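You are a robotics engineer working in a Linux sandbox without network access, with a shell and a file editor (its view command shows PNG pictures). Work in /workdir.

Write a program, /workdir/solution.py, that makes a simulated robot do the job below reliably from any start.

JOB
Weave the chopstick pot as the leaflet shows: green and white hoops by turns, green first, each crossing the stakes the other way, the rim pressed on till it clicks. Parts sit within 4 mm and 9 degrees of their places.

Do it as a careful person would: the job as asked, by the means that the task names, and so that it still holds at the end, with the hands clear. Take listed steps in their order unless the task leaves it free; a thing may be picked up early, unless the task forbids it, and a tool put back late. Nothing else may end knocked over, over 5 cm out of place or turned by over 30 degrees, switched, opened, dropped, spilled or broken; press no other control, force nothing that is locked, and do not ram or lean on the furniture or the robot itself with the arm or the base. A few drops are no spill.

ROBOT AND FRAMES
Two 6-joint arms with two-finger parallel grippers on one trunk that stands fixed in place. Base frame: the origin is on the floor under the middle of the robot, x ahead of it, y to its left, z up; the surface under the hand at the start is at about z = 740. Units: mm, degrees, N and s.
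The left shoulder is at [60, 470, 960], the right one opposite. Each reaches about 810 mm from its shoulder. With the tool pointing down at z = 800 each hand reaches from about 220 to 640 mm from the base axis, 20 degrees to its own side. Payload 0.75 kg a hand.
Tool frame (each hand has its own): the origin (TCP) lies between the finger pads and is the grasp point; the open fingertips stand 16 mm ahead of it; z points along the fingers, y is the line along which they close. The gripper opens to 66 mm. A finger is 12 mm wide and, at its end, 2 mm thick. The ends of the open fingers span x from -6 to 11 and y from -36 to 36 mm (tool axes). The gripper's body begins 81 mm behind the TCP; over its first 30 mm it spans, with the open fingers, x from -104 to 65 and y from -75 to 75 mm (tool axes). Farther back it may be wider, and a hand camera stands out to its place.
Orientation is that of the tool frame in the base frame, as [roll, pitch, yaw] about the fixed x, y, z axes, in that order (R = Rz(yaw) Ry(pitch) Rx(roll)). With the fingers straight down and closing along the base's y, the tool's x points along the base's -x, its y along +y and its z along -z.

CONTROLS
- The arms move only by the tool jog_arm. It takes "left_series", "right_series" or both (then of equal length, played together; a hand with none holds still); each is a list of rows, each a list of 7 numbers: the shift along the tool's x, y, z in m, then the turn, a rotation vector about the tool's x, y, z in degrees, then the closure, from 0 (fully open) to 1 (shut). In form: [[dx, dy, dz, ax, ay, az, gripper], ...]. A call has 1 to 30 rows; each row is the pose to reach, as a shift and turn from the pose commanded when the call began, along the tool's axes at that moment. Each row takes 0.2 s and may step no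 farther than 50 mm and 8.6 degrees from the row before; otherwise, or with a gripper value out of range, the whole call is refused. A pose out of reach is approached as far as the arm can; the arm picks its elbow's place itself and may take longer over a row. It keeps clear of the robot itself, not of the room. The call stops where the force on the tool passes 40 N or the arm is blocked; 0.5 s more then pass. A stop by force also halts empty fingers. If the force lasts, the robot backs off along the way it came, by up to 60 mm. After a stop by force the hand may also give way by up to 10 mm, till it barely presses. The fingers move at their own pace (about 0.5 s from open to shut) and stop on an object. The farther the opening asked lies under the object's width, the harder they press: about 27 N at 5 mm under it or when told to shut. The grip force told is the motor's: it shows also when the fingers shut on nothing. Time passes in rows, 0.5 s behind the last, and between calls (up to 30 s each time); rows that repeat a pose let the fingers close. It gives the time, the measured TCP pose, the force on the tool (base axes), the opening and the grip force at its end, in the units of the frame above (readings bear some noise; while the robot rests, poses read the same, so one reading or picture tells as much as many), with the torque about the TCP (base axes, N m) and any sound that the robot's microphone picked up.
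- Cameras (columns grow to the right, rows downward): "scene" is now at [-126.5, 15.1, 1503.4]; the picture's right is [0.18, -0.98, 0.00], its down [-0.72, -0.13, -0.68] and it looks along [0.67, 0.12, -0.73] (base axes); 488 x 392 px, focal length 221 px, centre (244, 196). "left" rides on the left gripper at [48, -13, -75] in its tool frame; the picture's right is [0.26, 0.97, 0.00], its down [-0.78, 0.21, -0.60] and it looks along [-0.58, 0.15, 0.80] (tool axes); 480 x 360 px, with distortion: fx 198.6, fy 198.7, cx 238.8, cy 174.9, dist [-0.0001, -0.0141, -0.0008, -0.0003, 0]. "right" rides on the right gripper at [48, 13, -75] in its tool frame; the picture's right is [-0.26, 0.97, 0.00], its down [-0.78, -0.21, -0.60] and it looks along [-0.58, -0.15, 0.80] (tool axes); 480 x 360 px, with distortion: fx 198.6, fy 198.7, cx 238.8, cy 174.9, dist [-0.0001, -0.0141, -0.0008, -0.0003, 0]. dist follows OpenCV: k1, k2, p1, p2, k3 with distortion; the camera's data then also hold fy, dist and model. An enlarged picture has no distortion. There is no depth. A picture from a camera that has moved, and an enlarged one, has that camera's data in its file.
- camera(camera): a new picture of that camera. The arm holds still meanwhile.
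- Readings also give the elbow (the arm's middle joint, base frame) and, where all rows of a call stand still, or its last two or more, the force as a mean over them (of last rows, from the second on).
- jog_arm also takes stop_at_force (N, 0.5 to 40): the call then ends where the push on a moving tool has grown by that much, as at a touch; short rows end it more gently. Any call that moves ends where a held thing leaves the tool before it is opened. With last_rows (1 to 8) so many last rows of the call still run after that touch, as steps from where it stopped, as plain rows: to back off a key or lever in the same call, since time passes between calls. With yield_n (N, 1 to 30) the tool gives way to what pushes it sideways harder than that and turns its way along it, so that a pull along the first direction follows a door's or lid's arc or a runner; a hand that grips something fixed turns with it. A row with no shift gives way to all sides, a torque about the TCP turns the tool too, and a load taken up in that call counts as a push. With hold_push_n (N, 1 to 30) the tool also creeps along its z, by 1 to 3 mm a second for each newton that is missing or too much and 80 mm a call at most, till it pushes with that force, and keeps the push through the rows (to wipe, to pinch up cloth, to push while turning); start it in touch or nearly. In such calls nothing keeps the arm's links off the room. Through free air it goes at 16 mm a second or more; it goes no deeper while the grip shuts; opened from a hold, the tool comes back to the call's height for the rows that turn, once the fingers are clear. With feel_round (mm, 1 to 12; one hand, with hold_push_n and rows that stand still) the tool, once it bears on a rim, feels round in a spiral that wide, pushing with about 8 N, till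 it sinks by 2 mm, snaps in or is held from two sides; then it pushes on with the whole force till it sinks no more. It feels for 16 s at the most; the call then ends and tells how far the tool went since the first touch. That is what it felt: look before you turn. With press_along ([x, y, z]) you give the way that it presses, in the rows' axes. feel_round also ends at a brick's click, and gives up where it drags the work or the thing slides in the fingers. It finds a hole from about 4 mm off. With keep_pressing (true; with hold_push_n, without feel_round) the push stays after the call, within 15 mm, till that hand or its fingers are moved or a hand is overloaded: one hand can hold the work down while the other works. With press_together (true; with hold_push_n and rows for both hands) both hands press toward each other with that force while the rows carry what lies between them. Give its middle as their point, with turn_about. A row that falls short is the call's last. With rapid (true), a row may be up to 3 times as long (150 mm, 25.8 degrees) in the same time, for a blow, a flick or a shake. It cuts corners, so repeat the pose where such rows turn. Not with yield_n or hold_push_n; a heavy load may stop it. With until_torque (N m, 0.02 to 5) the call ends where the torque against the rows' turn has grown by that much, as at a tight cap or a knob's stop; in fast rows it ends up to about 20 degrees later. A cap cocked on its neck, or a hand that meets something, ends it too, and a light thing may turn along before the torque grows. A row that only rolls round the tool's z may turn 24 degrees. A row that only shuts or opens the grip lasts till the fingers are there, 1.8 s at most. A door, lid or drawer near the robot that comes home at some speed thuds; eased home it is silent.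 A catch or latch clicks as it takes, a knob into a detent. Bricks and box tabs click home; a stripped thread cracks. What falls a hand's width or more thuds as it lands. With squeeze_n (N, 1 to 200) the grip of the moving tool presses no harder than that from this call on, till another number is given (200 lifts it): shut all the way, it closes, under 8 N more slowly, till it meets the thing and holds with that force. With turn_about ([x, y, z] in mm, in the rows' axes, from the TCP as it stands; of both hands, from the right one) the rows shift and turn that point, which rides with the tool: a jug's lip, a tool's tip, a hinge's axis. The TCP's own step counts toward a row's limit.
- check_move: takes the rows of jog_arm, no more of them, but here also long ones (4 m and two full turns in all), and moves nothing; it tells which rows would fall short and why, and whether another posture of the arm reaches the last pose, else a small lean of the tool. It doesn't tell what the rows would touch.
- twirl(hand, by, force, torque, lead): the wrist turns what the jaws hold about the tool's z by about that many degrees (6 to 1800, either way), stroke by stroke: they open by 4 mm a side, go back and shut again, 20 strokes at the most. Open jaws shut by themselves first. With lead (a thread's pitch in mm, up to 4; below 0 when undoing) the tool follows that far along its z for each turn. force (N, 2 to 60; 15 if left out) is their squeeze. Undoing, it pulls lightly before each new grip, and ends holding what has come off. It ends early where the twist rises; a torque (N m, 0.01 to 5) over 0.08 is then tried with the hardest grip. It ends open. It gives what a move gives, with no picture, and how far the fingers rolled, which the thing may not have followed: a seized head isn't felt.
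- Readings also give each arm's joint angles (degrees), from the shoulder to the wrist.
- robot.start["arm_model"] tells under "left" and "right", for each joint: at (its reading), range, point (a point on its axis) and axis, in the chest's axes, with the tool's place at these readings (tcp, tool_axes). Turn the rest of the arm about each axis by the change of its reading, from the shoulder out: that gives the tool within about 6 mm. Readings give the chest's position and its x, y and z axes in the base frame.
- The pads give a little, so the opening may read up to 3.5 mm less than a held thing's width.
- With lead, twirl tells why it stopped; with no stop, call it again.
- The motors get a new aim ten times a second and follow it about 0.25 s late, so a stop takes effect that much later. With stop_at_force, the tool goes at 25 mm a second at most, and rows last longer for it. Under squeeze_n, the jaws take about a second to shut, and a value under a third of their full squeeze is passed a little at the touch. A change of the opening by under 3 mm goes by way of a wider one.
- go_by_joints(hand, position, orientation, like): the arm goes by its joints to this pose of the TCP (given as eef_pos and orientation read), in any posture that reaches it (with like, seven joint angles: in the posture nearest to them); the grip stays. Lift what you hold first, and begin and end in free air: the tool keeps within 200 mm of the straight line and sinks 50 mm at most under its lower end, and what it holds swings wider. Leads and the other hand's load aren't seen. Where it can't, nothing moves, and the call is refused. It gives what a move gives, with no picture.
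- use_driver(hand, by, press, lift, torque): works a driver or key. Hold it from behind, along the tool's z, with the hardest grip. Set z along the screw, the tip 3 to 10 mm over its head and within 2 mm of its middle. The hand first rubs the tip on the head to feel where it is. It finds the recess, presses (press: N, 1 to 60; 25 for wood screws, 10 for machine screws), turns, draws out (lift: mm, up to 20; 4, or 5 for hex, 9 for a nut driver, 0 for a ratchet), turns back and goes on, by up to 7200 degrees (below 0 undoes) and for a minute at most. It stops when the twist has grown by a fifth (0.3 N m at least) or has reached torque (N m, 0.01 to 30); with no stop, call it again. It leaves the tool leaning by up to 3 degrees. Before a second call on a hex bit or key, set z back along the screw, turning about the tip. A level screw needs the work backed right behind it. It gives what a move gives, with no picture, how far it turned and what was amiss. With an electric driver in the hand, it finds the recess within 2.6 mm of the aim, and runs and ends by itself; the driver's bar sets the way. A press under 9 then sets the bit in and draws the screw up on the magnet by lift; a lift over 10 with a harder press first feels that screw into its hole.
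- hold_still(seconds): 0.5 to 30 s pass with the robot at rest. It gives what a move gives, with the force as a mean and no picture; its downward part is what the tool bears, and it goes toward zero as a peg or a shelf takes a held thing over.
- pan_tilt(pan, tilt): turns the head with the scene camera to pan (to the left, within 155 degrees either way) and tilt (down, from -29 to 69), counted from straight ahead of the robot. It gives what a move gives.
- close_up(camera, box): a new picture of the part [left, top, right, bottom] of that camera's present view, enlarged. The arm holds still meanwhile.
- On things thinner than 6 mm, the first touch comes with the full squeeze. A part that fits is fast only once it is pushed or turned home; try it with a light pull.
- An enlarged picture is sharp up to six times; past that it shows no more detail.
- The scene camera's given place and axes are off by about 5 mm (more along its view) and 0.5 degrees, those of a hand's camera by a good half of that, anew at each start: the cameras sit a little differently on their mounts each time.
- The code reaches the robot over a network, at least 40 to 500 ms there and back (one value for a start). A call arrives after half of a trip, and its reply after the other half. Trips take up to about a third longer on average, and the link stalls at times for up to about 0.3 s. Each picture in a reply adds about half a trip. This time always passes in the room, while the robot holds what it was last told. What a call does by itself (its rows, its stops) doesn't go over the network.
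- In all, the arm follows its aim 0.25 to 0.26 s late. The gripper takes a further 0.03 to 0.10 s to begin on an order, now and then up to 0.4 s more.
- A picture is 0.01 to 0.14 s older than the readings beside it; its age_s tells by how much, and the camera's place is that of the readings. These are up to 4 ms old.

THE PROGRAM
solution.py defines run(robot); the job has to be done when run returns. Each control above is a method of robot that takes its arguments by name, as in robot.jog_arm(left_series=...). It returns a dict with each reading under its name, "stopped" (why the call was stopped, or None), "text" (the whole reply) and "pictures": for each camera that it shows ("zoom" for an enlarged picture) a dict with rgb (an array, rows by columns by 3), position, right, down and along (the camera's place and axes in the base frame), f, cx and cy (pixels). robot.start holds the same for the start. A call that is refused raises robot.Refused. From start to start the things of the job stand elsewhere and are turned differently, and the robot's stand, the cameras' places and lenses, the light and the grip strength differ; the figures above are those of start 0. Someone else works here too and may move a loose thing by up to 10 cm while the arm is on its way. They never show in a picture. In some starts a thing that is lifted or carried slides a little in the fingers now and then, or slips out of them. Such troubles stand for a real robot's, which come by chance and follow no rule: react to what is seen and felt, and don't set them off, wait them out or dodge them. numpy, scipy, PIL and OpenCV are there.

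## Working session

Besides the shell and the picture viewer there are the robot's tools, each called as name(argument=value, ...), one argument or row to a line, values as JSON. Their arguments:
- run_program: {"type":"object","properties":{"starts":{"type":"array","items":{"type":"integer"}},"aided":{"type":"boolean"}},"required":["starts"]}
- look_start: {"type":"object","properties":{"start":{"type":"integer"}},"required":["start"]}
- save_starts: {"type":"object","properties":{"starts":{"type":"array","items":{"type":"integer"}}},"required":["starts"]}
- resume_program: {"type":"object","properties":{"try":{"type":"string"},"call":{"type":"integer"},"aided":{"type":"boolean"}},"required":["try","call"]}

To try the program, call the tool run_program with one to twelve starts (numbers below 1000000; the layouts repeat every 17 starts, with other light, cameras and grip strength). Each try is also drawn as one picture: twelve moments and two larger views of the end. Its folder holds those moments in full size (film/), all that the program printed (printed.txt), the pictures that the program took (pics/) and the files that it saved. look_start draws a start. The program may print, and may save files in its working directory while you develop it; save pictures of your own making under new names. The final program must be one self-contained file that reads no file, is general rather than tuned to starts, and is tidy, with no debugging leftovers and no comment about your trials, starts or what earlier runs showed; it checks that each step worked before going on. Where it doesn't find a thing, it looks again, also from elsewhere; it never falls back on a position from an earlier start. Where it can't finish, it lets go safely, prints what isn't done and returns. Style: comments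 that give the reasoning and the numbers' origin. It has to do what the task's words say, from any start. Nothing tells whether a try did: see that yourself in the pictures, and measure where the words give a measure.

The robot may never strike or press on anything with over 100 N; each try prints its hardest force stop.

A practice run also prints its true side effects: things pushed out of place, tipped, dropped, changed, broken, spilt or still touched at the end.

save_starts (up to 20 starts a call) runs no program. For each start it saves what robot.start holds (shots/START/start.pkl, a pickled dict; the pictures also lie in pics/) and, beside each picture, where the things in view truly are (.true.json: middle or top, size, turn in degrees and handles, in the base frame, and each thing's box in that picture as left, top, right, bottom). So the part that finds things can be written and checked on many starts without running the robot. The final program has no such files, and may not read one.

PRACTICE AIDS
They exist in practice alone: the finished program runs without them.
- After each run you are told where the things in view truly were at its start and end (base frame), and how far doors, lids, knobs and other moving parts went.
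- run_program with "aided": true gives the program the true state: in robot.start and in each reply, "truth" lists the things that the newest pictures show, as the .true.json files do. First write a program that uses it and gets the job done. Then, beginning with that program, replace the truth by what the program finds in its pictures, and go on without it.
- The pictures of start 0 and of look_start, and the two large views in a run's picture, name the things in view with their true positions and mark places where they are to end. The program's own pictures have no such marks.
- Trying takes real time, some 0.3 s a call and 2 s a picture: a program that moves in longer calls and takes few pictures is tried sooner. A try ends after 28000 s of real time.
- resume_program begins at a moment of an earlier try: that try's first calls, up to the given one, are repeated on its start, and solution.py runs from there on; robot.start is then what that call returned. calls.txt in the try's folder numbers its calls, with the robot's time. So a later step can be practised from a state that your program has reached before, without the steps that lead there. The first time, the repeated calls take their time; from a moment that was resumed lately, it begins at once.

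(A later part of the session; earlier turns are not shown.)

run_program(
  starts=[1,2,4,5,6,8,9,10,11,12,13,16],
  aided=true,
)

```text
start 1: the program ran to its end; ended at 1112 s after 503 calls; force stops 1, the hardest at 44 N; side effects: pot hoop is still touched; picture: runs/021_start1/film.png
truly, at the start (base frame, mm): wooden pot foot middle [438.0, 22.0, 753.0], turned 45.0 degrees; bamboo stake middle [294.0, 195.0, 821.0], turned -89.0 degrees; bamboo stake middle [294.0, 171.0, 821.0], turned -89.0 degrees; bamboo stake middle [295.0, 140.0, 821.0], turned -89.0 degrees; bamboo stake middle [295.0, 115.0, 821.0], turned -89.0 degrees; bamboo stake middle [296.0, 84.0, 821.0], turned -89.0 degrees; bamboo stake middle [296.0, 59.0, 821.0], turned -89.0 degrees; bamboo stake middle [296.0, 31.0, 821.0], turned -89.0 degrees; bamboo stake middle [297.0, 0.0, 821.0], turned -89.0 degrees; strap hoop middle [338.0, 317.0, 747.0], turned -114.0 degrees; strap hoop middle [331.0, -155.0, 747.0], turned 81.0 degrees; strap hoop middle [367.0, 491.0, 747.0], turned -136.0 degrees; strap hoop middle [424.0, -289.0, 747.0], turned -63.0 degrees; strap hoop middle [615.0, 86.0, 747.0], turned 129.0 degrees; strap hoop middle [458.0, -152.0, 747.0], turned -7.0 degrees; strap hoop middle [495.0, 397.0, 747.0], turned 2.0 degrees
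truly, at the end (base frame, mm): wooden pot foot middle [402.0, 109.0, 753.0], turned 47.0 degrees; bamboo stake middle [429.0, 83.0, 819.0], turned -43.0 degrees; bamboo stake middle [402.0, 72.0, 819.0], turned -88.0 degrees; bamboo stake middle [440.0, 111.0, 819.0], turned -178.0 degrees; bamboo stake middle [376.0, 82.0, 819.0], turned -133.0 degrees; bamboo stake middle [427.0, 137.0, 819.0], turned -133.0 degrees; bamboo stake middle [364.0, 108.0, 819.0], turned -178.0 degrees; bamboo stake middle [400.0, 148.0, 819.0], turned -88.0 degrees; bamboo stake middle [374.0, 136.0, 819.0], turned 137.0 degrees; strap hoop middle [381.0, 580.0, 1080.0], turned -18.0 degrees; strap hoop middle [401.0, 111.0, 788.0], turned 50.0 degrees; strap hoop middle [402.0, 111.0, 773.0], turned -179.0 degrees; strap hoop middle [424.0, -289.0, 747.0], turned -63.0 degrees; strap hoop middle [615.0, 86.0, 747.0], turned 129.0 degrees; strap hoop middle [401.0, 110.0, 818.0], turned -43.0 degrees; strap hoop middle [402.0, 111.0, 803.0], turned 2.0 degrees
the foot is not where it was
the left arm was stopped: stopped in row 17 (left hand): the force on the tool passed its limit at 44 N (the readings are from after the stop); the commanded pose is now the measured one
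 538, in recover
    self.move(*self.lane(self.tool, 1020), step=15, free=False)
    ~~~~~~~~~^^^^^^^^^^^^^^^^^^^^^^^^^^^^^^^^^^^^^^^^^^^^^^^^^^
  File "solution.py", line 592, in move
    self.follow([q for A, B in zip(poses, poses[1:]) for q in self.between(A, B, step)], free)
    ~~~~~~~~~~~^^^^^^^^^^^^^^^^^^^^^^^^^^^^^^^^^^^^^^^^^^^^^^^^^^^^^^^^^^^^^^^^^^^^^^^^^^^^^^^
  File "solution.py", line 568, in follow
    done = self.send([path[0] + lead[0], *(path[1:] + lead), path[-1] + lead[-1]])
                                ~~~~^^^
IndexError: index 0 is out of bounds for axis 0 with size 0

calls 503 time 1111.6

start 2: the program ran to its end; ended at 1188 s after 586 calls; force stops 0; side effects: pot hoop is still touched; picture: runs/021_start2/film.png
truly, at the start (base frame, mm): wooden pot foot middle [452.0, 68.0, 753.0], turned -174.0 degrees; bamboo stake middle [277.0, 233.0, 821.0], turned -96.0 degrees; bamboo stake middle [274.0, 208.0, 821.0], turned -96.0 degrees; bamboo stake middle [271.0, 177.0, 821.0], turned -96.0 degrees; bamboo stake middle [268.0, 153.0, 821.0], turned -96.0 degrees; bamboo stake middle [265.0, 121.0, 821.0], turned -96.0 degrees; bamboo stake middle [262.0, 97.0, 821.0], turned -96.0 degrees; bamboo stake middle [259.0, 69.0, 821.0], turned -96.0 degrees; bamboo stake middle [256.0, 38.0, 821.0], turned -96.0 degrees; strap hoop middle [411.0, 208.0, 747.0], turned 19.0 degrees; strap hoop middle [301.0, -96.0, 747.0], turned -88.0 degrees; strap hoop middle [332.0, 422.0, 747.0], turned -93.0 degrees; strap hoop middle [292.0, -298.0, 747.0], turned -54.0 degrees; strap hoop middle [573.0, 310.0, 747.0], turned -60.0 degrees; strap hoop middle [446.0, -160.0, 747.0], turned 5.0 degrees; strap hoop middle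 [439.0, 424.0, 747.0], turned -93.0 degrees
truly, at the end (base frame, mm): wooden pot foot middle [367.0, 69.0, 753.0], turned -174.0 degrees; bamboo stake middle [396.0, 45.0, 819.0], turned 141.0 degrees; bamboo stake middle [371.0, 31.0, 819.0], turned -84.0 degrees; bamboo stake middle [405.0, 73.0, 819.0], turned -174.0 degrees; bamboo stake middle [343.0, 39.0, 819.0], turned -129.0 degrees; bamboo stake middle [391.0, 99.0, 819.0], turned -129.0 degrees; bamboo stake middle [329.0, 65.0, 819.0], turned -174.0 degrees; bamboo stake middle [363.0, 107.0, 819.0], turned -84.0 degrees; bamboo stake middle [337.0, 93.0, 819.0], turned 141.0 degrees; strap hoop middle [411.0, 208.0, 747.0], turned 19.0 degrees; strap hoop middle [344.0, 438.0, 1008.0], turned -43.0 degrees; strap hoop middle [332.0, 422.0, 747.0], turned -93.0 degrees; strap hoop middle [292.0, -298.0, 747.0], turned -54.0 degrees; strap hoop middle [367.0, 69.0, 773.0], turned -87.0 degrees; strap hoop middle [446.0, -160.0, 747.0], turned 5.0 degrees; strap hoop middle [439.0, 424.0, 747.0], turned -93.0 degrees
the foot is not where it was
the stake cannot be brought over its place
the stake cannot be brought over its place
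the left arm was stopped: None
the foot is not where it was
calls 586 time 1187.5

start 4: the program ran to its end; ended at 1552 s after 739 calls; force stops 1, the hardest at 48 N; side effects: pot hoop is still touched; picture: runs/021_start4/film.png
truly, at the start (base frame, mm): wooden pot foot middle [371.0, 114.0, 753.0], turned -22.0 degrees; bamboo stake middle [250.0, 137.0, 821.0], turned -86.0 degrees; bamboo stake middle [251.0, 113.0, 821.0], turned -86.0 degrees; bamboo stake middle [253.0, 81.0, 821.0], turned -86.0 degrees; bamboo stake middle [255.0, 57.0, 821.0], turned -86.0 degrees; bamboo stake middle [257.0, 26.0, 821.0], turned -86.0 degrees; bamboo stake middle [259.0, 1.0, 821.0], turned -86.0 degrees; bamboo stake middle [261.0, -27.0, 821.0], turned -86.0 degrees; bamboo stake middle [263.0, -58.0, 821.0], turned -86.0 degrees; strap hoop middle [280.0, 245.0, 747.0], turned -101.0 degrees; strap hoop middle [241.0, -162.0, 747.0], turned -74.0 degrees; strap hoop middle [266.0, 413.0, 747.0], turned 43.0 degrees; strap hoop middle [237.0, -309.0, 747.0], turned -54.0 degrees; strap hoop middle [497.0, 257.0, 747.0], turned 98.0 degrees; strap hoop middle [353.0, -41.0, 747.0], turned 171.0 degrees; strap hoop middle [523.0, 373.0, 747.0], turned 92.0 degrees
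truly, at the end (base frame, mm): wooden pot foot middle [361.0, 127.0, 753.0], turned -23.0 degrees; bamboo stake middle [376.0, 92.0, 819.0], turned -68.0 degrees; bamboo stake middle [396.0, 112.0, 819.0], turned 157.0 degrees; bamboo stake middle [347.0, 92.0, 819.0], turned -113.0 degrees; bamboo stake middle [397.0, 142.0, 819.0], turned -158.0 degrees; bamboo stake middle [326.0, 113.0, 819.0], turned -158.0 degrees; bamboo stake middle [376.0, 162.0, 819.0], turned -113.0 degrees; bamboo stake middle [327.0, 142.0, 819.0], turned 157.0 degrees; bamboo stake middle [347.0, 162.0, 819.0], turned 112.0 degrees; strap hoop middle [280.0, 245.0, 747.0], turned -101.0 degrees; strap hoop middle [361.0, 129.0, 818.0], turned -113.0 degrees; strap hoop middle [361.0, 128.0, 773.0], turned 22.0 degrees; strap hoop middle [237.0, -309.0, 747.0], turned -54.0 degrees; strap hoop middle [360.0, 128.0, 803.0], turned 112.0 degrees; strap hoop middle [362.0, 128.0, 788.0], turned -113.0 degrees; strap hoop middle [324.0, 530.0, 1080.0], turned 154.0 degrees
the foot is not where it was
the foot is not where it was
the foot is not where it was
the foot is not where it was
the left arm was stopped: stopped in row 14 (left hand): the force on the tool passed its limit at 48 N (the readings are from after the stop); the commanded pose is now the measured one
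 538, in recover
    self.move(*self.lane(self.tool, 1020), step=15, free=False)
    ~~~~~~~~~^^^^^^^^^^^^^^^^^^^^^^^^^^^^^^^^^^^^^^^^^^^^^^^^^^
  File "solution.py", line 592, in move
    self.follow([q for A, B in zip(poses, poses[1:]) for q in self.between(A, B, step)], free)
    ~~~~~~~~~~~^^^^^^^^^^^^^^^^^^^^^^^^^^^^^^^^^^^^^^^^^^^^^^^^^^^^^^^^^^^^^^^^^^^^^^^^^^^^^^^
  File "solution.py", line 568, in follow
    done = self.send([path[0] + lead[0], *(path[1:] + lead), path[-1] + lead[-1]])
                                ~~~~^^^
IndexError: index 0 is out of bounds for axis 0 with size 0

calls 739 time 1552.0

start 5: the program ran to its end; ended at 1029 s after 493 calls; force stops 0; side effects: none; picture: runs/021_start5/film.png
truly, at the start (base frame, mm): wooden pot foot middle [582.0, 120.0, 753.0], turned -68.0 degrees; bamboo stake middle [445.0, 201.0, 821.0], turned -92.0 degrees; bamboo stake middle [444.0, 176.0, 821.0], turned -92.0 degrees; bamboo stake middle [443.0, 145.0, 821.0], turned -92.0 degrees; bamboo stake middle [442.0, 120.0, 821.0], turned -92.0 degrees; bamboo stake middle [441.0, 89.0, 821.0], turned -92.0 degrees; bamboo stake middle [441.0, 64.0, 821.0], turned -92.0 degrees; bamboo stake middle [440.0, 36.0, 821.0], turned -92.0 degrees; bamboo stake middle [439.0, 5.0, 821.0], turned -92.0 degrees; strap hoop middle [354.0, 283.0, 747.0], turned -88.0 degrees; strap hoop middle [320.0, 0.0, 747.0], turned -63.0 degrees; strap hoop middle [327.0, 408.0, 747.0], turned 79.0 degrees; strap hoop middle [335.0, -292.0, 747.0], turned 54.0 degrees; strap hoop middle [532.0, 367.0, 747.0], turned 155.0 degrees; strap hoop middle [446.0, -115.0, 747.0], turned -14.0 degrees; strap hoop middle [493.0, 499.0, 747.0],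 turned -46.0 degrees
truly, at the end (base frame, mm): wooden pot foot middle [524.0, 286.0, 753.0], turned -47.0 degrees; bamboo stake middle [562.0, 285.0, 819.0], turned 178.0 degrees; bamboo stake middle [552.0, 313.0, 819.0], turned -137.0 degrees; bamboo stake middle [522.0, 249.0, 819.0], turned -92.0 degrees; bamboo stake middle [496.0, 261.0, 819.0], turned -137.0 degrees; bamboo stake middle [498.0, 314.0, 819.0], turned -47.0 degrees; bamboo stake middle [486.0, 288.0, 819.0], turned 178.0 degrees; strap hoop middle [354.0, 283.0, 747.0], turned -88.0 degrees; strap hoop middle [524.0, 288.0, 788.0], turned -47.0 degrees; strap hoop middle [525.0, 288.0, 803.0], turned -2.0 degrees; strap hoop middle [335.0, -292.0, 747.0], turned 54.0 degrees; strap hoop middle [321.0, 172.0, 747.0], turned -128.0 degrees; strap hoop middle [443.0, -119.0, 747.0], turned 82.0 degrees; strap hoop middle [524.0, 286.0, 773.0], turned -92.0 degrees; strap hoop middle [621.0, -287.0, 747.0], turned 103.0 degrees; pot rim middle [603.0, -42.0, 747.0], turned 23.0 degrees
the white hoop is not seen in the fingers
the white hoop is not where it was
the white hoop is not seen in the fingers
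the white hoop is not where it was
the white hoop is not seen in the fingers
calls 493 time 1028.5

start 6: the program ran to its end; ended at 946 s after 464 calls; force stops 1, the hardest at 42 N; side effects: pot hoop is still touched; picture: runs/021_start6/film.png
truly, at the start (base frame, mm): wooden pot foot middle [551.0, 144.0, 753.0], turned -178.0 degrees; bamboo stake middle [316.0, 141.0, 821.0], turned -95.0 degrees; bamboo stake middle [313.0, 117.0, 821.0], turned -95.0 degrees; bamboo stake middle [310.0, 86.0, 821.0], turned -95.0 degrees; bamboo stake middle [308.0, 61.0, 821.0], turned -95.0 degrees; bamboo stake middle [305.0, 30.0, 821.0], turned -95.0 degrees; bamboo stake middle [303.0, 5.0, 821.0], turned -95.0 degrees; bamboo stake middle [300.0, -22.0, 821.0], turned -95.0 degrees; bamboo stake middle [297.0, -54.0, 821.0], turned -95.0 degrees; strap hoop middle [303.0, 245.0, 747.0], turned -88.0 degrees; strap hoop middle [278.0, -162.0, 747.0], turned -87.0 degrees; strap hoop middle [290.0, 382.0, 747.0], turned 117.0 degrees; strap hoop middle [268.0, -319.0, 747.0], turned -37.0 degrees; strap hoop middle [420.0, 153.0, 747.0], turned -153.0 degrees; strap hoop middle [409.0, -89.0, 747.0], turned -17.0 degrees; strap hoop middle [462.0, 425.0, 747.0], turned 154.0 degrees
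truly, at the end (base frame, mm): wooden pot foot middle [510.0, 264.0, 753.0], turned -177.0 degrees; bamboo stake middle [538.0, 239.0, 819.0], turned -42.0 degrees; bamboo stake middle [548.0, 266.0, 819.0], turned -177.0 degrees; bamboo stake middle [511.0, 226.0, 819.0], turned -87.0 degrees; bamboo stake middle [535.0, 292.0, 819.0], turned -132.0 degrees; bamboo stake middle [484.0, 237.0, 819.0], turned -132.0 degrees; bamboo stake middle [508.0, 302.0, 819.0], turned -88.0 degrees; bamboo stake middle [472.0, 263.0, 819.0], turned -177.0 degrees; bamboo stake middle [482.0, 290.0, 819.0], turned 138.0 degrees; strap hoop middle [303.0, 245.0, 747.0], turned -88.0 degrees; strap hoop middle [510.0, 264.0, 818.0], turned -133.0 degrees; strap hoop middle [509.0, 264.0, 773.0], turned 92.0 degrees; strap hoop middle [268.0, -319.0, 747.0], turned -37.0 degrees; strap hoop middle [325.0, 529.0, 1086.0], turned -25.0 degrees; strap hoop middle [509.0, 263.0, 788.0], turned -42.0 degrees; strap hoop middle [511.0, 263.0, 803.0], turned 93.0 degrees
the foot is not where it was
the left arm was stopped: stopped in row 14 (left hand): the force on the tool passed its limit at 42 N (the readings are from after the stop); the commanded pose is now the measured one
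 538, in recover
    self.move(*self.lane(self.tool, 1020), step=15, free=False)
    ~~~~~~~~~^^^^^^^^^^^^^^^^^^^^^^^^^^^^^^^^^^^^^^^^^^^^^^^^^^
  File "solution.py", line 592, in move
    self.follow([q for A, B in zip(poses, poses[1:]) for q in self.between(A, B, step)], free)
    ~~~~~~~~~~~^^^^^^^^^^^^^^^^^^^^^^^^^^^^^^^^^^^^^^^^^^^^^^^^^^^^^^^^^^^^^^^^^^^^^^^^^^^^^^^
  File "solution.py", line 568, in follow
    done = self.send([path[0] + lead[0], *(path[1:] + lead), path[-1] + lead[-1]])
                                ~~~~^^^
IndexError: index 0 is out of bounds for axis 0 with size 0

calls 464 time 946.2

start 8: the program ran to its end; ended at 442 s after 213 calls; force stops 0; side effects: pot stake is still touched; picture: runs/021_start8/film.png
truly, at the start (base frame, mm): wooden pot foot middle [404.0, 167.0, 753.0], turned 152.0 degrees; bamboo stake middle [250.0, 304.0, 821.0], turned -99.0 degrees; bamboo stake middle [246.0, 280.0, 821.0], turned -99.0 degrees; bamboo stake middle [241.0, 249.0, 821.0], turned -99.0 degrees; bamboo stake middle [237.0, 225.0, 821.0], turned -99.0 degrees; bamboo stake middle [232.0, 194.0, 821.0], turned -99.0 degrees; bamboo stake middle [228.0, 170.0, 821.0], turned -99.0 degrees; bamboo stake middle [223.0, 142.0, 821.0], turned -99.0 degrees; bamboo stake middle [218.0, 111.0, 821.0], turned -99.0 degrees; strap hoop middle [250.0, 431.0, 747.0], turned -109.0 degrees; strap hoop middle [259.0, 0.0, 747.0], turned -90.0 degrees; strap hoop middle [250.0, 642.0, 747.0], turned -157.0 degrees; strap hoop middle [246.0, -212.0, 747.0], turned -113.0 degrees; strap hoop middle [400.0, 341.0, 747.0], turned 136.0 degrees; strap hoop middle [380.0, 18.0, 747.0], turned 149.0 degrees; strap hoop middle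 [412.0, 532.0, 747.0], turned -43.0 degrees
truly, at the end (base frame, mm): wooden pot foot middle [404.0, 167.0, 753.0], turned 152.0 degrees; bamboo stake middle [328.0, 481.0, 945.0], turned -88.0 degrees; bamboo stake middle [246.0, 278.0, 821.0], turned -100.0 degrees; bamboo stake middle [241.0, 246.0, 821.0], turned -99.0 degrees; bamboo stake middle [237.0, 223.0, 821.0], turned -100.0 degrees; bamboo stake middle [231.0, 191.0, 821.0], turned -99.0 degrees; bamboo stake middle [228.0, 168.0, 821.0], turned -100.0 degrees; bamboo stake middle [223.0, 140.0, 821.0], turned -100.0 degrees; bamboo stake middle [218.0, 112.0, 821.0], turned -100.0 degrees; strap hoop middle [250.0, 431.0, 747.0], turned -109.0 degrees; strap hoop middle [259.0, 0.0, 747.0], turned -90.0 degrees; strap hoop middle [250.0, 642.0, 747.0], turned -157.0 degrees; strap hoop middle [246.0, -212.0, 747.0], turned -113.0 degrees; strap hoop middle [400.0, 341.0, 747.0], turned 136.0 degrees; strap hoop middle [380.0, 18.0, 747.0], turned 149.0 degrees; strap hoop middle [412.0, 532.0, 747.0], turned -43.0 degrees
the stake cannot be brought over its place
the stake cannot be brought over its place
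the stake cannot be brought over its place
the stake cannot be brought over its place
the stake cannot be brought over its place
calls 213 time 441.7

start 9: the program ran to its end; ended at 717 s after 318 calls; force stops 0; side effects: pot stake is still touched; picture: runs/021_start9/film.png
truly, at the start (base frame, mm): wooden pot foot middle [559.0, 46.0, 753.0], turned -73.0 degrees; bamboo stake middle [331.0, 108.0, 821.0], turned -84.0 degrees; bamboo stake middle [334.0, 83.0, 821.0], turned -84.0 degrees; bamboo stake middle [337.0, 52.0, 821.0], turned -84.0 degrees; bamboo stake middle [339.0, 27.0, 821.0], turned -84.0 degrees; bamboo stake middle [342.0, -4.0, 821.0], turned -84.0 degrees; bamboo stake middle [344.0, -28.0, 821.0], turned -84.0 degrees; bamboo stake middle [347.0, -56.0, 821.0], turned -84.0 degrees; bamboo stake middle [350.0, -88.0, 821.0], turned -84.0 degrees; strap hoop middle [332.0, 271.0, 747.0], turned -102.0 degrees; strap hoop middle [366.0, -203.0, 747.0], turned -86.0 degrees; strap hoop middle [405.0, 454.0, 747.0], turned 79.0 degrees; strap hoop middle [357.0, -324.0, 747.0], turned 125.0 degrees; strap hoop middle [500.0, 207.0, 747.0], turned -67.0 degrees; strap hoop middle [487.0, -95.0, 747.0], turned -106.0 degrees; strap hoop middle [605.0, 354.0, 747.0], turned 148.0 degrees
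truly, at the end (base frame, mm): wooden pot foot middle [451.0, 165.0, 753.0], turned -75.0 degrees; bamboo stake middle [484.0, 145.0, 819.0], turned 150.0 degrees; bamboo stake middle [461.0, 128.0, 819.0], turned -75.0 degrees; bamboo stake middle [488.0, 175.0, 819.0], turned -165.0 degrees; bamboo stake middle [432.0, 132.0, 819.0], turned -120.0 degrees; bamboo stake middle [470.0, 198.0, 819.0], turned -120.0 degrees; bamboo stake middle [415.0, 155.0, 819.0], turned -165.0 degrees; bamboo stake middle [443.0, 196.0, 982.0], turned -75.0 degrees; bamboo stake middle [348.0, -85.0, 821.0], turned -84.0 degrees; strap hoop middle [332.0, 271.0, 747.0], turned -102.0 degrees; strap hoop middle [366.0, -203.0, 747.0], turned -86.0 degrees; strap hoop middle [405.0, 454.0, 747.0], turned 79.0 degrees; strap hoop middle [357.0, -324.0, 747.0], turned 125.0 degrees; strap hoop middle [437.0, 346.0, 747.0], turned -81.0 degrees; strap hoop middle [487.0, -95.0, 747.0], turned -106.0 degrees; strap hoop middle [605.0, 354.0, 747.0], turned 148.0 degrees
the green hoop is not where it was
a stake is not seen in the rack
the rack is not where it was
the foot is not where it was
 538, in recover
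    self.move(*self.lane(self.tool, 1020), step=15, free=False)
    ~~~~~~~~~^^^^^^^^^^^^^^^^^^^^^^^^^^^^^^^^^^^^^^^^^^^^^^^^^^
  File "solution.py", line 592, in move
    self.follow([q for A, B in zip(poses, poses[1:]) for q in self.between(A, B, step)], free)
    ~~~~~~~~~~~^^^^^^^^^^^^^^^^^^^^^^^^^^^^^^^^^^^^^^^^^^^^^^^^^^^^^^^^^^^^^^^^^^^^^^^^^^^^^^^
  File "solution.py", line 568, in follow
    done = self.send([path[0] + lead[0], *(path[1:] + lead), path[-1] + lead[-1]])
                                ~~~~^^^
IndexError: index 0 is out of bounds for axis 0 with size 0

calls 318 time 716.2

start 10: the program ran to its end; ended at 1086 s after 543 calls; force stops 0; side effects: pot hoop is still touched; picture: runs/021_start10/film.png
truly, at the start (base frame, mm): wooden pot foot middle [509.0, 175.0, 753.0], turned 104.0 degrees; bamboo stake middle [364.0, 235.0, 821.0], turned -108.0 degrees; bamboo stake middle [357.0, 212.0, 821.0], turned -108.0 degrees; bamboo stake middle [347.0, 182.0, 821.0], turned -108.0 degrees; bamboo stake middle [339.0, 158.0, 821.0], turned -108.0 degrees; bamboo stake middle [329.0, 129.0, 821.0], turned -108.0 degrees; bamboo stake middle [322.0, 105.0, 821.0], turned -108.0 degrees; bamboo stake middle [313.0, 79.0, 821.0], turned -108.0 degrees; bamboo stake middle [303.0, 49.0, 821.0], turned -108.0 degrees; strap hoop middle [274.0, 349.0, 747.0], turned -52.0 degrees; strap hoop middle [308.0, -131.0, 747.0], turned -96.0 degrees; strap hoop middle [311.0, 475.0, 747.0], turned 88.0 degrees; strap hoop middle [305.0, -277.0, 747.0], turned 119.0 degrees; strap hoop middle [460.0, 355.0, 747.0], turned -120.0 degrees; strap hoop middle [439.0, -70.0, 747.0], turned 0.0 degrees; strap hoop middle [498.0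, 488.0, 747.0], turned -144.0 degrees
truly, at the end (base frame, mm): wooden pot foot middle [481.0, 190.0, 753.0], turned 104.0 degrees; bamboo stake middle [514.0, 171.0, 819.0], turned 149.0 degrees; bamboo stake middle [491.0, 153.0, 819.0], turned -76.0 degrees; bamboo stake middle [518.0, 200.0, 819.0], turned -166.0 degrees; bamboo stake middle [461.0, 158.0, 819.0], turned -121.0 degrees; bamboo stake middle [500.0, 222.0, 819.0], turned -121.0 degrees; bamboo stake middle [444.0, 181.0, 819.0], turned -166.0 degrees; bamboo stake middle [471.0, 227.0, 819.0], turned -76.0 degrees; bamboo stake middle [448.0, 210.0, 819.0], turned 149.0 degrees; strap hoop middle [480.0, 191.0, 803.0], turned -76.0 degrees; strap hoop middle [480.0, 189.0, 818.0], turned -120.0 degrees; strap hoop middle [311.0, 475.0, 747.0], turned 88.0 degrees; strap hoop middle [305.0, -277.0, 747.0], turned 119.0 degrees; strap hoop middle [312.0, 434.0, 1007.0], turned -138.0 degrees; strap hoop middle [480.0, 191.0, 788.0], turned -121.0 degrees; strap hoop middle [480.0, 191.0, 773.0], turned -166.0 degrees
the white hoop is not where it was
the foot is not where it was
the foot is not where it was
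the foot is not where it was
the foot is not where it was
calls 543 time 1086.1

start 11: the program ran to its end; ended at 952 s after 448 calls; force stops 0; side effects: pot stake is still touched; picture: runs/021_start11/film.png
truly, at the start (base frame, mm): wooden pot foot middle [655.0, 114.0, 753.0], turned -122.0 degrees; bamboo stake middle [346.0, 112.0, 821.0], turned -78.0 degrees; bamboo stake middle [351.0, 88.0, 821.0], turned -78.0 degrees; bamboo stake middle [358.0, 57.0, 821.0], turned -78.0 degrees; bamboo stake middle [364.0, 33.0, 821.0], turned -78.0 degrees; bamboo stake middle [370.0, 2.0, 821.0], turned -78.0 degrees; bamboo stake middle [376.0, -22.0, 821.0], turned -78.0 degrees; bamboo stake middle [382.0, -49.0, 821.0], turned -78.0 degrees; bamboo stake middle [388.0, -80.0, 821.0], turned -78.0 degrees; strap hoop middle [385.0, 220.0, 747.0], turned -82.0 degrees; strap hoop middle [506.0, -66.0, 747.0], turned -88.0 degrees; strap hoop middle [387.0, 368.0, 747.0], turned -73.0 degrees; strap hoop middle [398.0, -299.0, 747.0], turned -38.0 degrees; strap hoop middle [506.0, 199.0, 747.0], turned -90.0 degrees; strap hoop middle [484.0, -177.0, 747.0], turned 7.0 degrees; strap hoop middle [576.0, 336.0, 747.0], turned 69.0 degrees
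truly, at the end (base frame, mm): wooden pot foot middle [490.0, 228.0, 753.0], turned -116.0 degrees; bamboo stake middle [524.0, 211.0, 819.0], turned -26.0 degrees; bamboo stake middle [502.0, 192.0, 819.0], turned -71.0 degrees; bamboo stake middle [526.0, 240.0, 819.0], turned -161.0 degrees; bamboo stake middle [473.0, 194.0, 819.0], turned -116.0 degrees; bamboo stake middle [506.0, 262.0, 819.0], turned -116.0 degrees; bamboo stake middle [317.0, 463.0, 957.0], turned -90.0 degrees; bamboo stake middle [379.0, -38.0, 821.0], turned -77.0 degrees; bamboo stake middle [385.0, -65.0, 821.0], turned -77.0 degrees; strap hoop middle [548.0, 46.0, 747.0], turned -18.0 degrees; strap hoop middle [506.0, -66.0, 747.0], turned -88.0 degrees; strap hoop middle [387.0, 368.0, 747.0], turned -73.0 degrees; strap hoop middle [398.0, -299.0, 747.0], turned -38.0 degrees; strap hoop middle [445.0, 92.0, 747.0], turned -32.0 degrees; strap hoop middle [484.0, -177.0, 747.0], turned 7.0 degrees; strap hoop middle [521.0, 353.0, 747.0], turned 69.0 degrees
the green hoop is not where it was
the stake cannot be brought over its place
the stake cannot be brought over its place
a stake is not seen in the rack
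the stake cannot be brought over its place
calls 448 time 952.0

start 12: the program ran to its end; ended at 1371 s after 707 calls; force stops 1, the hardest at 40 N; side effects: pot hoop is still touched; picture: runs/021_start12/film.png
truly, at the start (base frame, mm): wooden pot foot middle [547.0, 52.0, 753.0], turned 10.0 degrees; bamboo stake middle [299.0, 158.0, 821.0], turned -63.0 degrees; bamboo stake middle [310.0, 136.0, 821.0], turned -63.0 degrees; bamboo stake middle [325.0, 108.0, 821.0], turned -63.0 degrees; bamboo stake middle [336.0, 86.0, 821.0], turned -63.0 degrees; bamboo stake middle [351.0, 59.0, 821.0], turned -63.0 degrees; bamboo stake middle [362.0, 37.0, 821.0], turned -63.0 degrees; bamboo stake middle [375.0, 12.0, 821.0], turned -63.0 degrees; bamboo stake middle [389.0, -16.0, 821.0], turned -63.0 degrees; strap hoop middle [355.0, 327.0, 747.0], turned -116.0 degrees; strap hoop middle [329.0, -119.0, 747.0], turned -53.0 degrees; strap hoop middle [341.0, 477.0, 747.0], turned -171.0 degrees; strap hoop middle [351.0, -283.0, 747.0], turned -115.0 degrees; strap hoop middle [563.0, 213.0, 747.0], turned 78.0 degrees; strap hoop middle [485.0, -81.0, 747.0], turned -4.0 degrees; strap hoop middle [509.0, 461.0, 747.0], turned -48.0 degrees
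truly, at the end (base frame, mm): wooden pot foot middle [486.0, 198.0, 753.0], turned -4.0 degrees; bamboo stake middle [511.0, 170.0, 819.0], turned -49.0 degrees; bamboo stake middle [484.0, 160.0, 819.0], turned -94.0 degrees; bamboo stake middle [524.0, 196.0, 819.0], turned 176.0 degrees; bamboo stake middle [458.0, 174.0, 819.0], turned -139.0 degrees; bamboo stake middle [515.0, 223.0, 819.0], turned -139.0 degrees; bamboo stake middle [489.0, 237.0, 819.0], turned -94.0 degrees; bamboo stake middle [448.0, 201.0, 819.0], turned 176.0 degrees; bamboo stake middle [461.0, 228.0, 819.0], turned -49.0 degrees; strap hoop middle [486.0, 199.0, 803.0], turned 176.0 degrees; strap hoop middle [487.0, 198.0, 788.0], turned -49.0 degrees; strap hoop middle [486.0, 200.0, 833.0], turned 87.0 degrees; strap hoop middle [351.0, -283.0, 747.0], turned -115.0 degrees; strap hoop middle [619.0, 260.0, 747.0], turned 59.0 degrees; strap hoop middle [486.0, 201.0, 818.0], turned 41.0 degrees; strap hoop middle [486.0, 198.0, 773.0], turned -94.0 degrees
the foot is not where it was
the white hoop is not seen in the fingers
the white hoop is not where it was
the foot is not where it was
the left arm was stopped: stopped in row 17 (left hand): the force on the tool passed its limit at 40 N (the readings are from after the stop); the commanded pose is now the measured one
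 538, in recover
    self.move(*self.lane(self.tool, 1020), step=15, free=False)
    ~~~~~~~~~^^^^^^^^^^^^^^^^^^^^^^^^^^^^^^^^^^^^^^^^^^^^^^^^^^
  File "solution.py", line 592, in move
    self.follow([q for A, B in zip(poses, poses[1:]) for q in self.between(A, B, step)], free)
    ~~~~~~~~~~~^^^^^^^^^^^^^^^^^^^^^^^^^^^^^^^^^^^^^^^^^^^^^^^^^^^^^^^^^^^^^^^^^^^^^^^^^^^^^^^
  File "solution.py", line 568, in follow
    done = self.send([path[0] + lead[0], *(path[1:] + lead), path[-1] + lead[-1]])
                                ~~~~^^^
IndexError: index 0 is out of bounds for axis 0 with size 0

calls 707 time 1370.5

start 13: the program ran to its end; ended at 923 s after 484 calls; force stops 1, the hardest at 40 N; side effects: pot hoop is still touched; picture: runs/021_start13/film.png
truly, at the start (base frame, mm): wooden pot foot middle [475.0, 9.0, 753.0], turned -152.0 degrees; bamboo stake middle [263.0, 142.0, 821.0], turned -90.0 degrees; bamboo stake middle [263.0, 118.0, 821.0], turned -90.0 degrees; bamboo stake middle [263.0, 86.0, 821.0], turned -90.0 degrees; bamboo stake middle [263.0, 62.0, 821.0], turned -90.0 degrees; bamboo stake middle [263.0, 30.0, 821.0], turned -90.0 degrees; bamboo stake middle [263.0, 6.0, 821.0], turned -90.0 degrees; bamboo stake middle [263.0, -22.0, 821.0], turned -90.0 degrees; bamboo stake middle [263.0, -54.0, 821.0], turned -90.0 degrees; strap hoop middle [279.0, 241.0, 747.0], turned -89.0 degrees; strap hoop middle [302.0, -148.0, 747.0], turned 87.0 degrees; strap hoop middle [304.0, 412.0, 747.0], turned -76.0 degrees; strap hoop middle [303.0, -321.0, 747.0], turned 11.0 degrees; strap hoop middle [481.0, 242.0, 747.0], turned 2.0 degrees; strap hoop middle [439.0, -153.0, 747.0], turned 95.0 degrees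; strap hoop middle [446.0, 425.0, 747.0], turned -167.0 degrees
truly, at the end (base frame, mm): wooden pot foot middle [386.0, 94.0, 753.0], turned -152.0 degrees; bamboo stake middle [404.0, 61.0, 819.0], turned -62.0 degrees; bamboo stake middle [423.0, 84.0, 819.0], turned 163.0 degrees; bamboo stake middle [376.0, 59.0, 819.0], turned -107.0 degrees; bamboo stake middle [420.0, 113.0, 819.0], turned -151.0 degrees; bamboo stake middle [353.0, 76.0, 819.0], turned -152.0 degrees; bamboo stake middle [397.0, 131.0, 819.0], turned -107.0 degrees; bamboo stake middle [350.0, 105.0, 819.0], turned 164.0 degrees; bamboo stake middle [368.0, 128.0, 819.0], turned 118.0 degrees; strap hoop middle [388.0, 95.0, 773.0], turned -104.0 degrees; strap hoop middle [387.0, 95.0, 788.0], turned 30.0 degrees; strap hoop middle [311.0, 528.0, 1082.0], turned -25.0 degrees; strap hoop middle [303.0, -321.0, 747.0], turned 11.0 degrees; strap hoop middle [387.0, 96.0, 803.0], turned -18.0 degrees; strap hoop middle [386.0, 95.0, 818.0], turned -151.0 degrees; strap hoop middle [446.0, 425.0, 747.0], turned -167.0 degrees
the foot is not where it was
the left arm was stopped: stopped in row 14 (left hand): the force on the tool passed its limit at 40 N (the readings are from after the stop); the commanded pose is now the measured one
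 538, in recover
    self.move(*self.lane(self.tool, 1020), step=15, free=False)
    ~~~~~~~~~^^^^^^^^^^^^^^^^^^^^^^^^^^^^^^^^^^^^^^^^^^^^^^^^^^
  File "solution.py", line 592, in move
    self.follow([q for A, B in zip(poses, poses[1:]) for q in self.between(A, B, step)], free)
    ~~~~~~~~~~~^^^^^^^^^^^^^^^^^^^^^^^^^^^^^^^^^^^^^^^^^^^^^^^^^^^^^^^^^^^^^^^^^^^^^^^^^^^^^^^
  File "solution.py", line 568, in follow
    done = self.send([path[0] + lead[0], *(path[1:] + lead), path[-1] + lead[-1]])
                                ~~~~^^^
IndexError: index 0 is out of bounds for axis 0 with size 0

calls 484 time 922.8

start 16: the program ran to its end; ended at 835 s after 434 calls; force stops 0; side effects: pot stake is still touched; picture: runs/021_start16/film.png
truly, at the start (base frame, mm): wooden pot foot middle [489.0, 231.0, 753.0], turned -8.0 degrees; bamboo stake middle [296.0, 353.0, 821.0], turned -104.0 degrees; bamboo stake middle [290.0, 329.0, 821.0], turned -104.0 degrees; bamboo stake middle [282.0, 299.0, 821.0], turned -104.0 degrees; bamboo stake middle [276.0, 275.0, 821.0], turned -104.0 degrees; bamboo stake middle [269.0, 244.0, 821.0], turned -104.0 degrees; bamboo stake middle [263.0, 221.0, 821.0], turned -104.0 degrees; bamboo stake middle [257.0, 193.0, 821.0], turned -104.0 degrees; bamboo stake middle [249.0, 163.0, 821.0], turned -104.0 degrees; strap hoop middle [401.0, 348.0, 747.0], turned -179.0 degrees; strap hoop middle [290.0, 11.0, 747.0], turned -96.0 degrees; strap hoop middle [302.0, 482.0, 747.0], turned -39.0 degrees; strap hoop middle [345.0, -153.0, 747.0], turned -27.0 degrees; strap hoop middle [554.0, 391.0, 747.0], turned 177.0 degrees; strap hoop middle [462.0, 86.0, 747.0], turned -9.0 degrees; strap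 hoop middle [428.0, 545.0, 747.0], turned 175.0 degrees
truly, at the end (base frame, mm): wooden pot foot middle [487.0, 232.0, 753.0], turned -4.0 degrees; bamboo stake middle [525.0, 230.0, 819.0], turned 176.0 degrees; bamboo stake middle [512.0, 203.0, 819.0], turned -49.0 degrees; bamboo stake middle [516.0, 257.0, 819.0], turned -139.0 degrees; bamboo stake middle [484.0, 194.0, 819.0], turned -94.0 degrees; bamboo stake middle [458.0, 207.0, 819.0], turned -139.0 degrees; bamboo stake middle [489.0, 270.0, 819.0], turned -94.0 degrees; bamboo stake middle [326.0, 472.0, 951.0], turned -90.0 degrees; bamboo stake middle [258.0, 166.0, 821.0], turned -104.0 degrees; strap hoop middle [401.0, 348.0, 747.0], turned -179.0 degrees; strap hoop middle [290.0, 11.0, 747.0], turned -96.0 degrees; strap hoop middle [302.0, 482.0, 747.0], turned -39.0 degrees; strap hoop middle [345.0, -153.0, 747.0], turned -27.0 degrees; strap hoop middle [554.0, 391.0, 747.0], turned 177.0 degrees; strap hoop middle [462.0, 86.0, 747.0], turned -9.0 degrees; strap hoop middle [428.0, 545.0, 747.0], turned 175.0 degrees
the stake cannot be brought over its place
the stake cannot be brought over its place
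the stake cannot be brought over its place
the stake cannot be brought over its place
the stake cannot be brought over its place
calls 434 time 835.1
```

```bash
cd /workdir; for d in runs/021_*; do echo $d $(stat -c '%y' $d/solution.py | cut -c12-16) $(ls -t $d/cp | tail -1 | xargs -I{} stat -c '%y' $d/cp/{} | cut -c12-16) $(stat -c '%y' $d/log.txt | cut -c12-16) "|" $(grep TROUBLE $d/log.txt | awk '{print $1":"$5"-"$6}'); done; awk '$1>=44 && $1<=62' runs/021_start8/log.txt | cut -c1-150
```

```text
runs/021_start1 22:05 22:05 22:34 | 478:foot-is 503:left-arm
runs/021_start10 22:06 22:07 22:34 | 17:white-hoop 402:foot-is 463:foot-is 499:foot-is 539:foot-is
runs/021_start11 22:06 22:06 22:28 | 42:green-hoop 163:stake-cannot 299:stake-cannot 386:stake-is 444:stake-cannot
runs/021_start12 22:06 22:06 22:41 | 240:foot-is 457:white-hoop 468:white-hoop 682:foot-is 707:left-arm
runs/021_start13 22:05 22:05 22:30 | 459:foot-is 484:left-arm
runs/021_start16 22:06 22:06 22:26 | 85:stake-cannot 120:stake-cannot 231:stake-cannot 389:stake-cannot 430:stake-cannot
runs/021_start2 22:06 22:06 22:34 | 42:foot-is 116:stake-cannot 247:stake-cannot 525:left-arm 582:foot-is
runs/021_start4 22:05 22:05 22:46 | 522:foot-is 554:foot-is 599:foot-is 714:foot-is 739:left-arm
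runs/021_start5 22:06 22:07 22:31 | 423:white-hoop 434:white-hoop 455:white-hoop 466:white-hoop 488:white-hoop
runs/021_start6 22:05 22:05 22:30 | 439:foot-is 464:left-arm
runs/021_start8 22:06 22:06 22:17 | 83:stake-cannot 121:stake-cannot 150:stake-cannot 182:stake-cannot 209:stake-cannot
runs/021_start9 22:06 22:06 22:22 | 44:green-hoop 280:stake-is 295:rack-is 318:foot-is
  45   128     see right white hoop [251.76  11.78 757.43  -3.52  -0.87  -0.26] moved False 0.93 [-0.09  1.11 -0.79  1.02  1.31 -1.86]
  45   128 --- step
  45   128 take stake 7 lean 0.0 10 [-42.32   0.8  124.83   3.54  53.7  -38.29]
  48   139     see left rack [223.   203.04 770.49   0.65   0.24  79.13] moved [-0.75  0.11  0.3   0.6  -0.17  0.15] 1.0 [-0.23  0.55 -0.39 -3.39  1.1
  49   139     top [-3.45 -0.61  0.08  0.01 -1.14 -0.94] 0.99
  51   144       trim [ 0.19 -0.49] 0.12 [-0.12  0.08 -0.1   0.09  0.02 -0.05]
  52   146   at [ 0.12 -0.21 -0.14 -0.05  0.21  0.01]
  54   149   lifted 1.4
  54   149 --- step
  54   149 plant 7 0
  57   158     see left foot [395.8  153.35 765.95   0.03   0.12  15.13] moved [ 2.9  -2.34 -1.26  0.13  0.18  0.26] 0.89 [-0.4   0.59 -0.86 -3.51  1.
  60   162     held stake [-0.76  1.23 -0.05 -0.32 -0.14  0.02] 0.96 1.4
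  61   162     see left foot [396.13 153.33 765.95  -0.04   0.1   15.31] moved [ 0.3  -0.21  0.02 -0.09 -0.    0.18] 0.84 [-0.41  0.59 -0.85 -3.49  1.
  62   166       trim [-0.01 -0.04] -2.22 [ 0.05  0.23  0.05 -0.08 -0.04 -0.01]
```

```bash
cd /workdir; ls; wc -l src/*; cat build.sh; cat src/a_geom.py
```

```text
__pycache__
build.sh
dev
pics
runs
shots
solution.py
src
start0
  115 src/a_geom.py
  222 src/b_view.py
  328 src/c_arm.py
  263 src/d_parts.py
  597 src/e_job.py
 1525 total
#!/bin/bash
# dev build; extra python lines as arguments
cd /workdir
( cat src/a_geom.py src/b_view.py src/c_arm.py src/d_parts.py dev/dbg.py dev/rec.py; grep -v '#F$' src/e_job.py; cat dev/tail.py; for l in "$@"; do echo "$l"; done ) > solution.py
python3 -m py_compile solution.py
import copy
import itertools
from collections import namedtuple

import cv2
import numpy as np
from scipy.spatial.transform import Rotation


class Trouble(Exception):
    """A check failed: the step has to be tried anew."""


# ---------------------------------------------------------------- geometry
# Units are mm and degrees. A pose is a 4 x 4 matrix.

def rot(v):
    return cv2.Rodrigues(np.radians(np.array(v, float)))[0]


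def rotvec(R):
    return Rotation.from_matrix(R).as_rotvec(degrees=True)


def pose(p=(0, 0, 0), R=np.eye(3)):
    T = np.eye(4)
    T[:3, :3], T[:3, 3] = R, p
    return T


def spin(angle):
    return pose(R=rot([0, 0, angle]))


def inv(T):
    return pose(-T[:3, :3].T @ T[:3, 3], T[:3, :3].T)


def app(T, points):
    return np.asarray(points, float) @ T[:3, :3].T + T[:3, 3]


def bump(T, x):
    """T shifted by x[:3] and turned by x[3:] along its own axes."""
    return T @ pose(x[:3], rot(x[3:6]))


def six(T):
    return np.r_[T[:3, 3], rotvec(T[:3, :3])]


def raised(T, dz):
    return pose([0, 0, dz]) @ T


def norm(v):
    return np.linalg.norm(v, axis=-1)


def unit(v):
    return v / (norm(v)[..., None] + 1e-9)


def heading(v):
    return np.degrees(np.arctan2(v[1], v[0]))


def way(angle):
    return rot([0, 0, angle])[:, 0]


def wrap(angle, period=360):
    return (angle + period / 2) % period - period / 2


def level(xy, z, yaw=0):
    return pose([xy[0], xy[1], z]) @ spin(yaw)


def down(yaw, lean=0):
    """Fingers down with the tool's x toward yaw, then leant toward its x."""
    return rot([0, 0, yaw]) @ np.diag([1., -1, -1]) @ rot([0, lean, 0])


def upright(T):
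    return level(T[:2, 3], T[2, 3], heading(T[:3, 0]))


def tilt(T):
    return np.degrees(np.arccos(np.clip(T[2, 2], -1, 1)))


def apart(A, B):
    """Distance between two poses as seen from above."""
    return norm(A[:2, 3] - B[:2, 3])


def off_line(points, a, b):
    """Distance of points from the segment between a and b."""
    t = np.clip((points - a) @ (b - a) / ((b - a) @ (b - a) + 1e-9), 0, 1)
    return norm(points - a - t[..., None] * (b - a))


def nudges(*ranges):
    """All small poses from (half range, step) for each of x, y, z and the turns about them."""
    ranges = [r or (0, 1) for r in ranges + (None,) * (6 - len(ranges))]
    steps = [np.arange(-(half // step), half // step + 1) * step for half, step in ranges]
    return np.array([bump(np.eye(4), x) for x in itertools.product(*steps)])


def slope_of(function, x):
    value = function(x)
    return value, np.stack([(function(x + d) - value) / .001 for d in .001 * np.eye(len(x))], 1)
```

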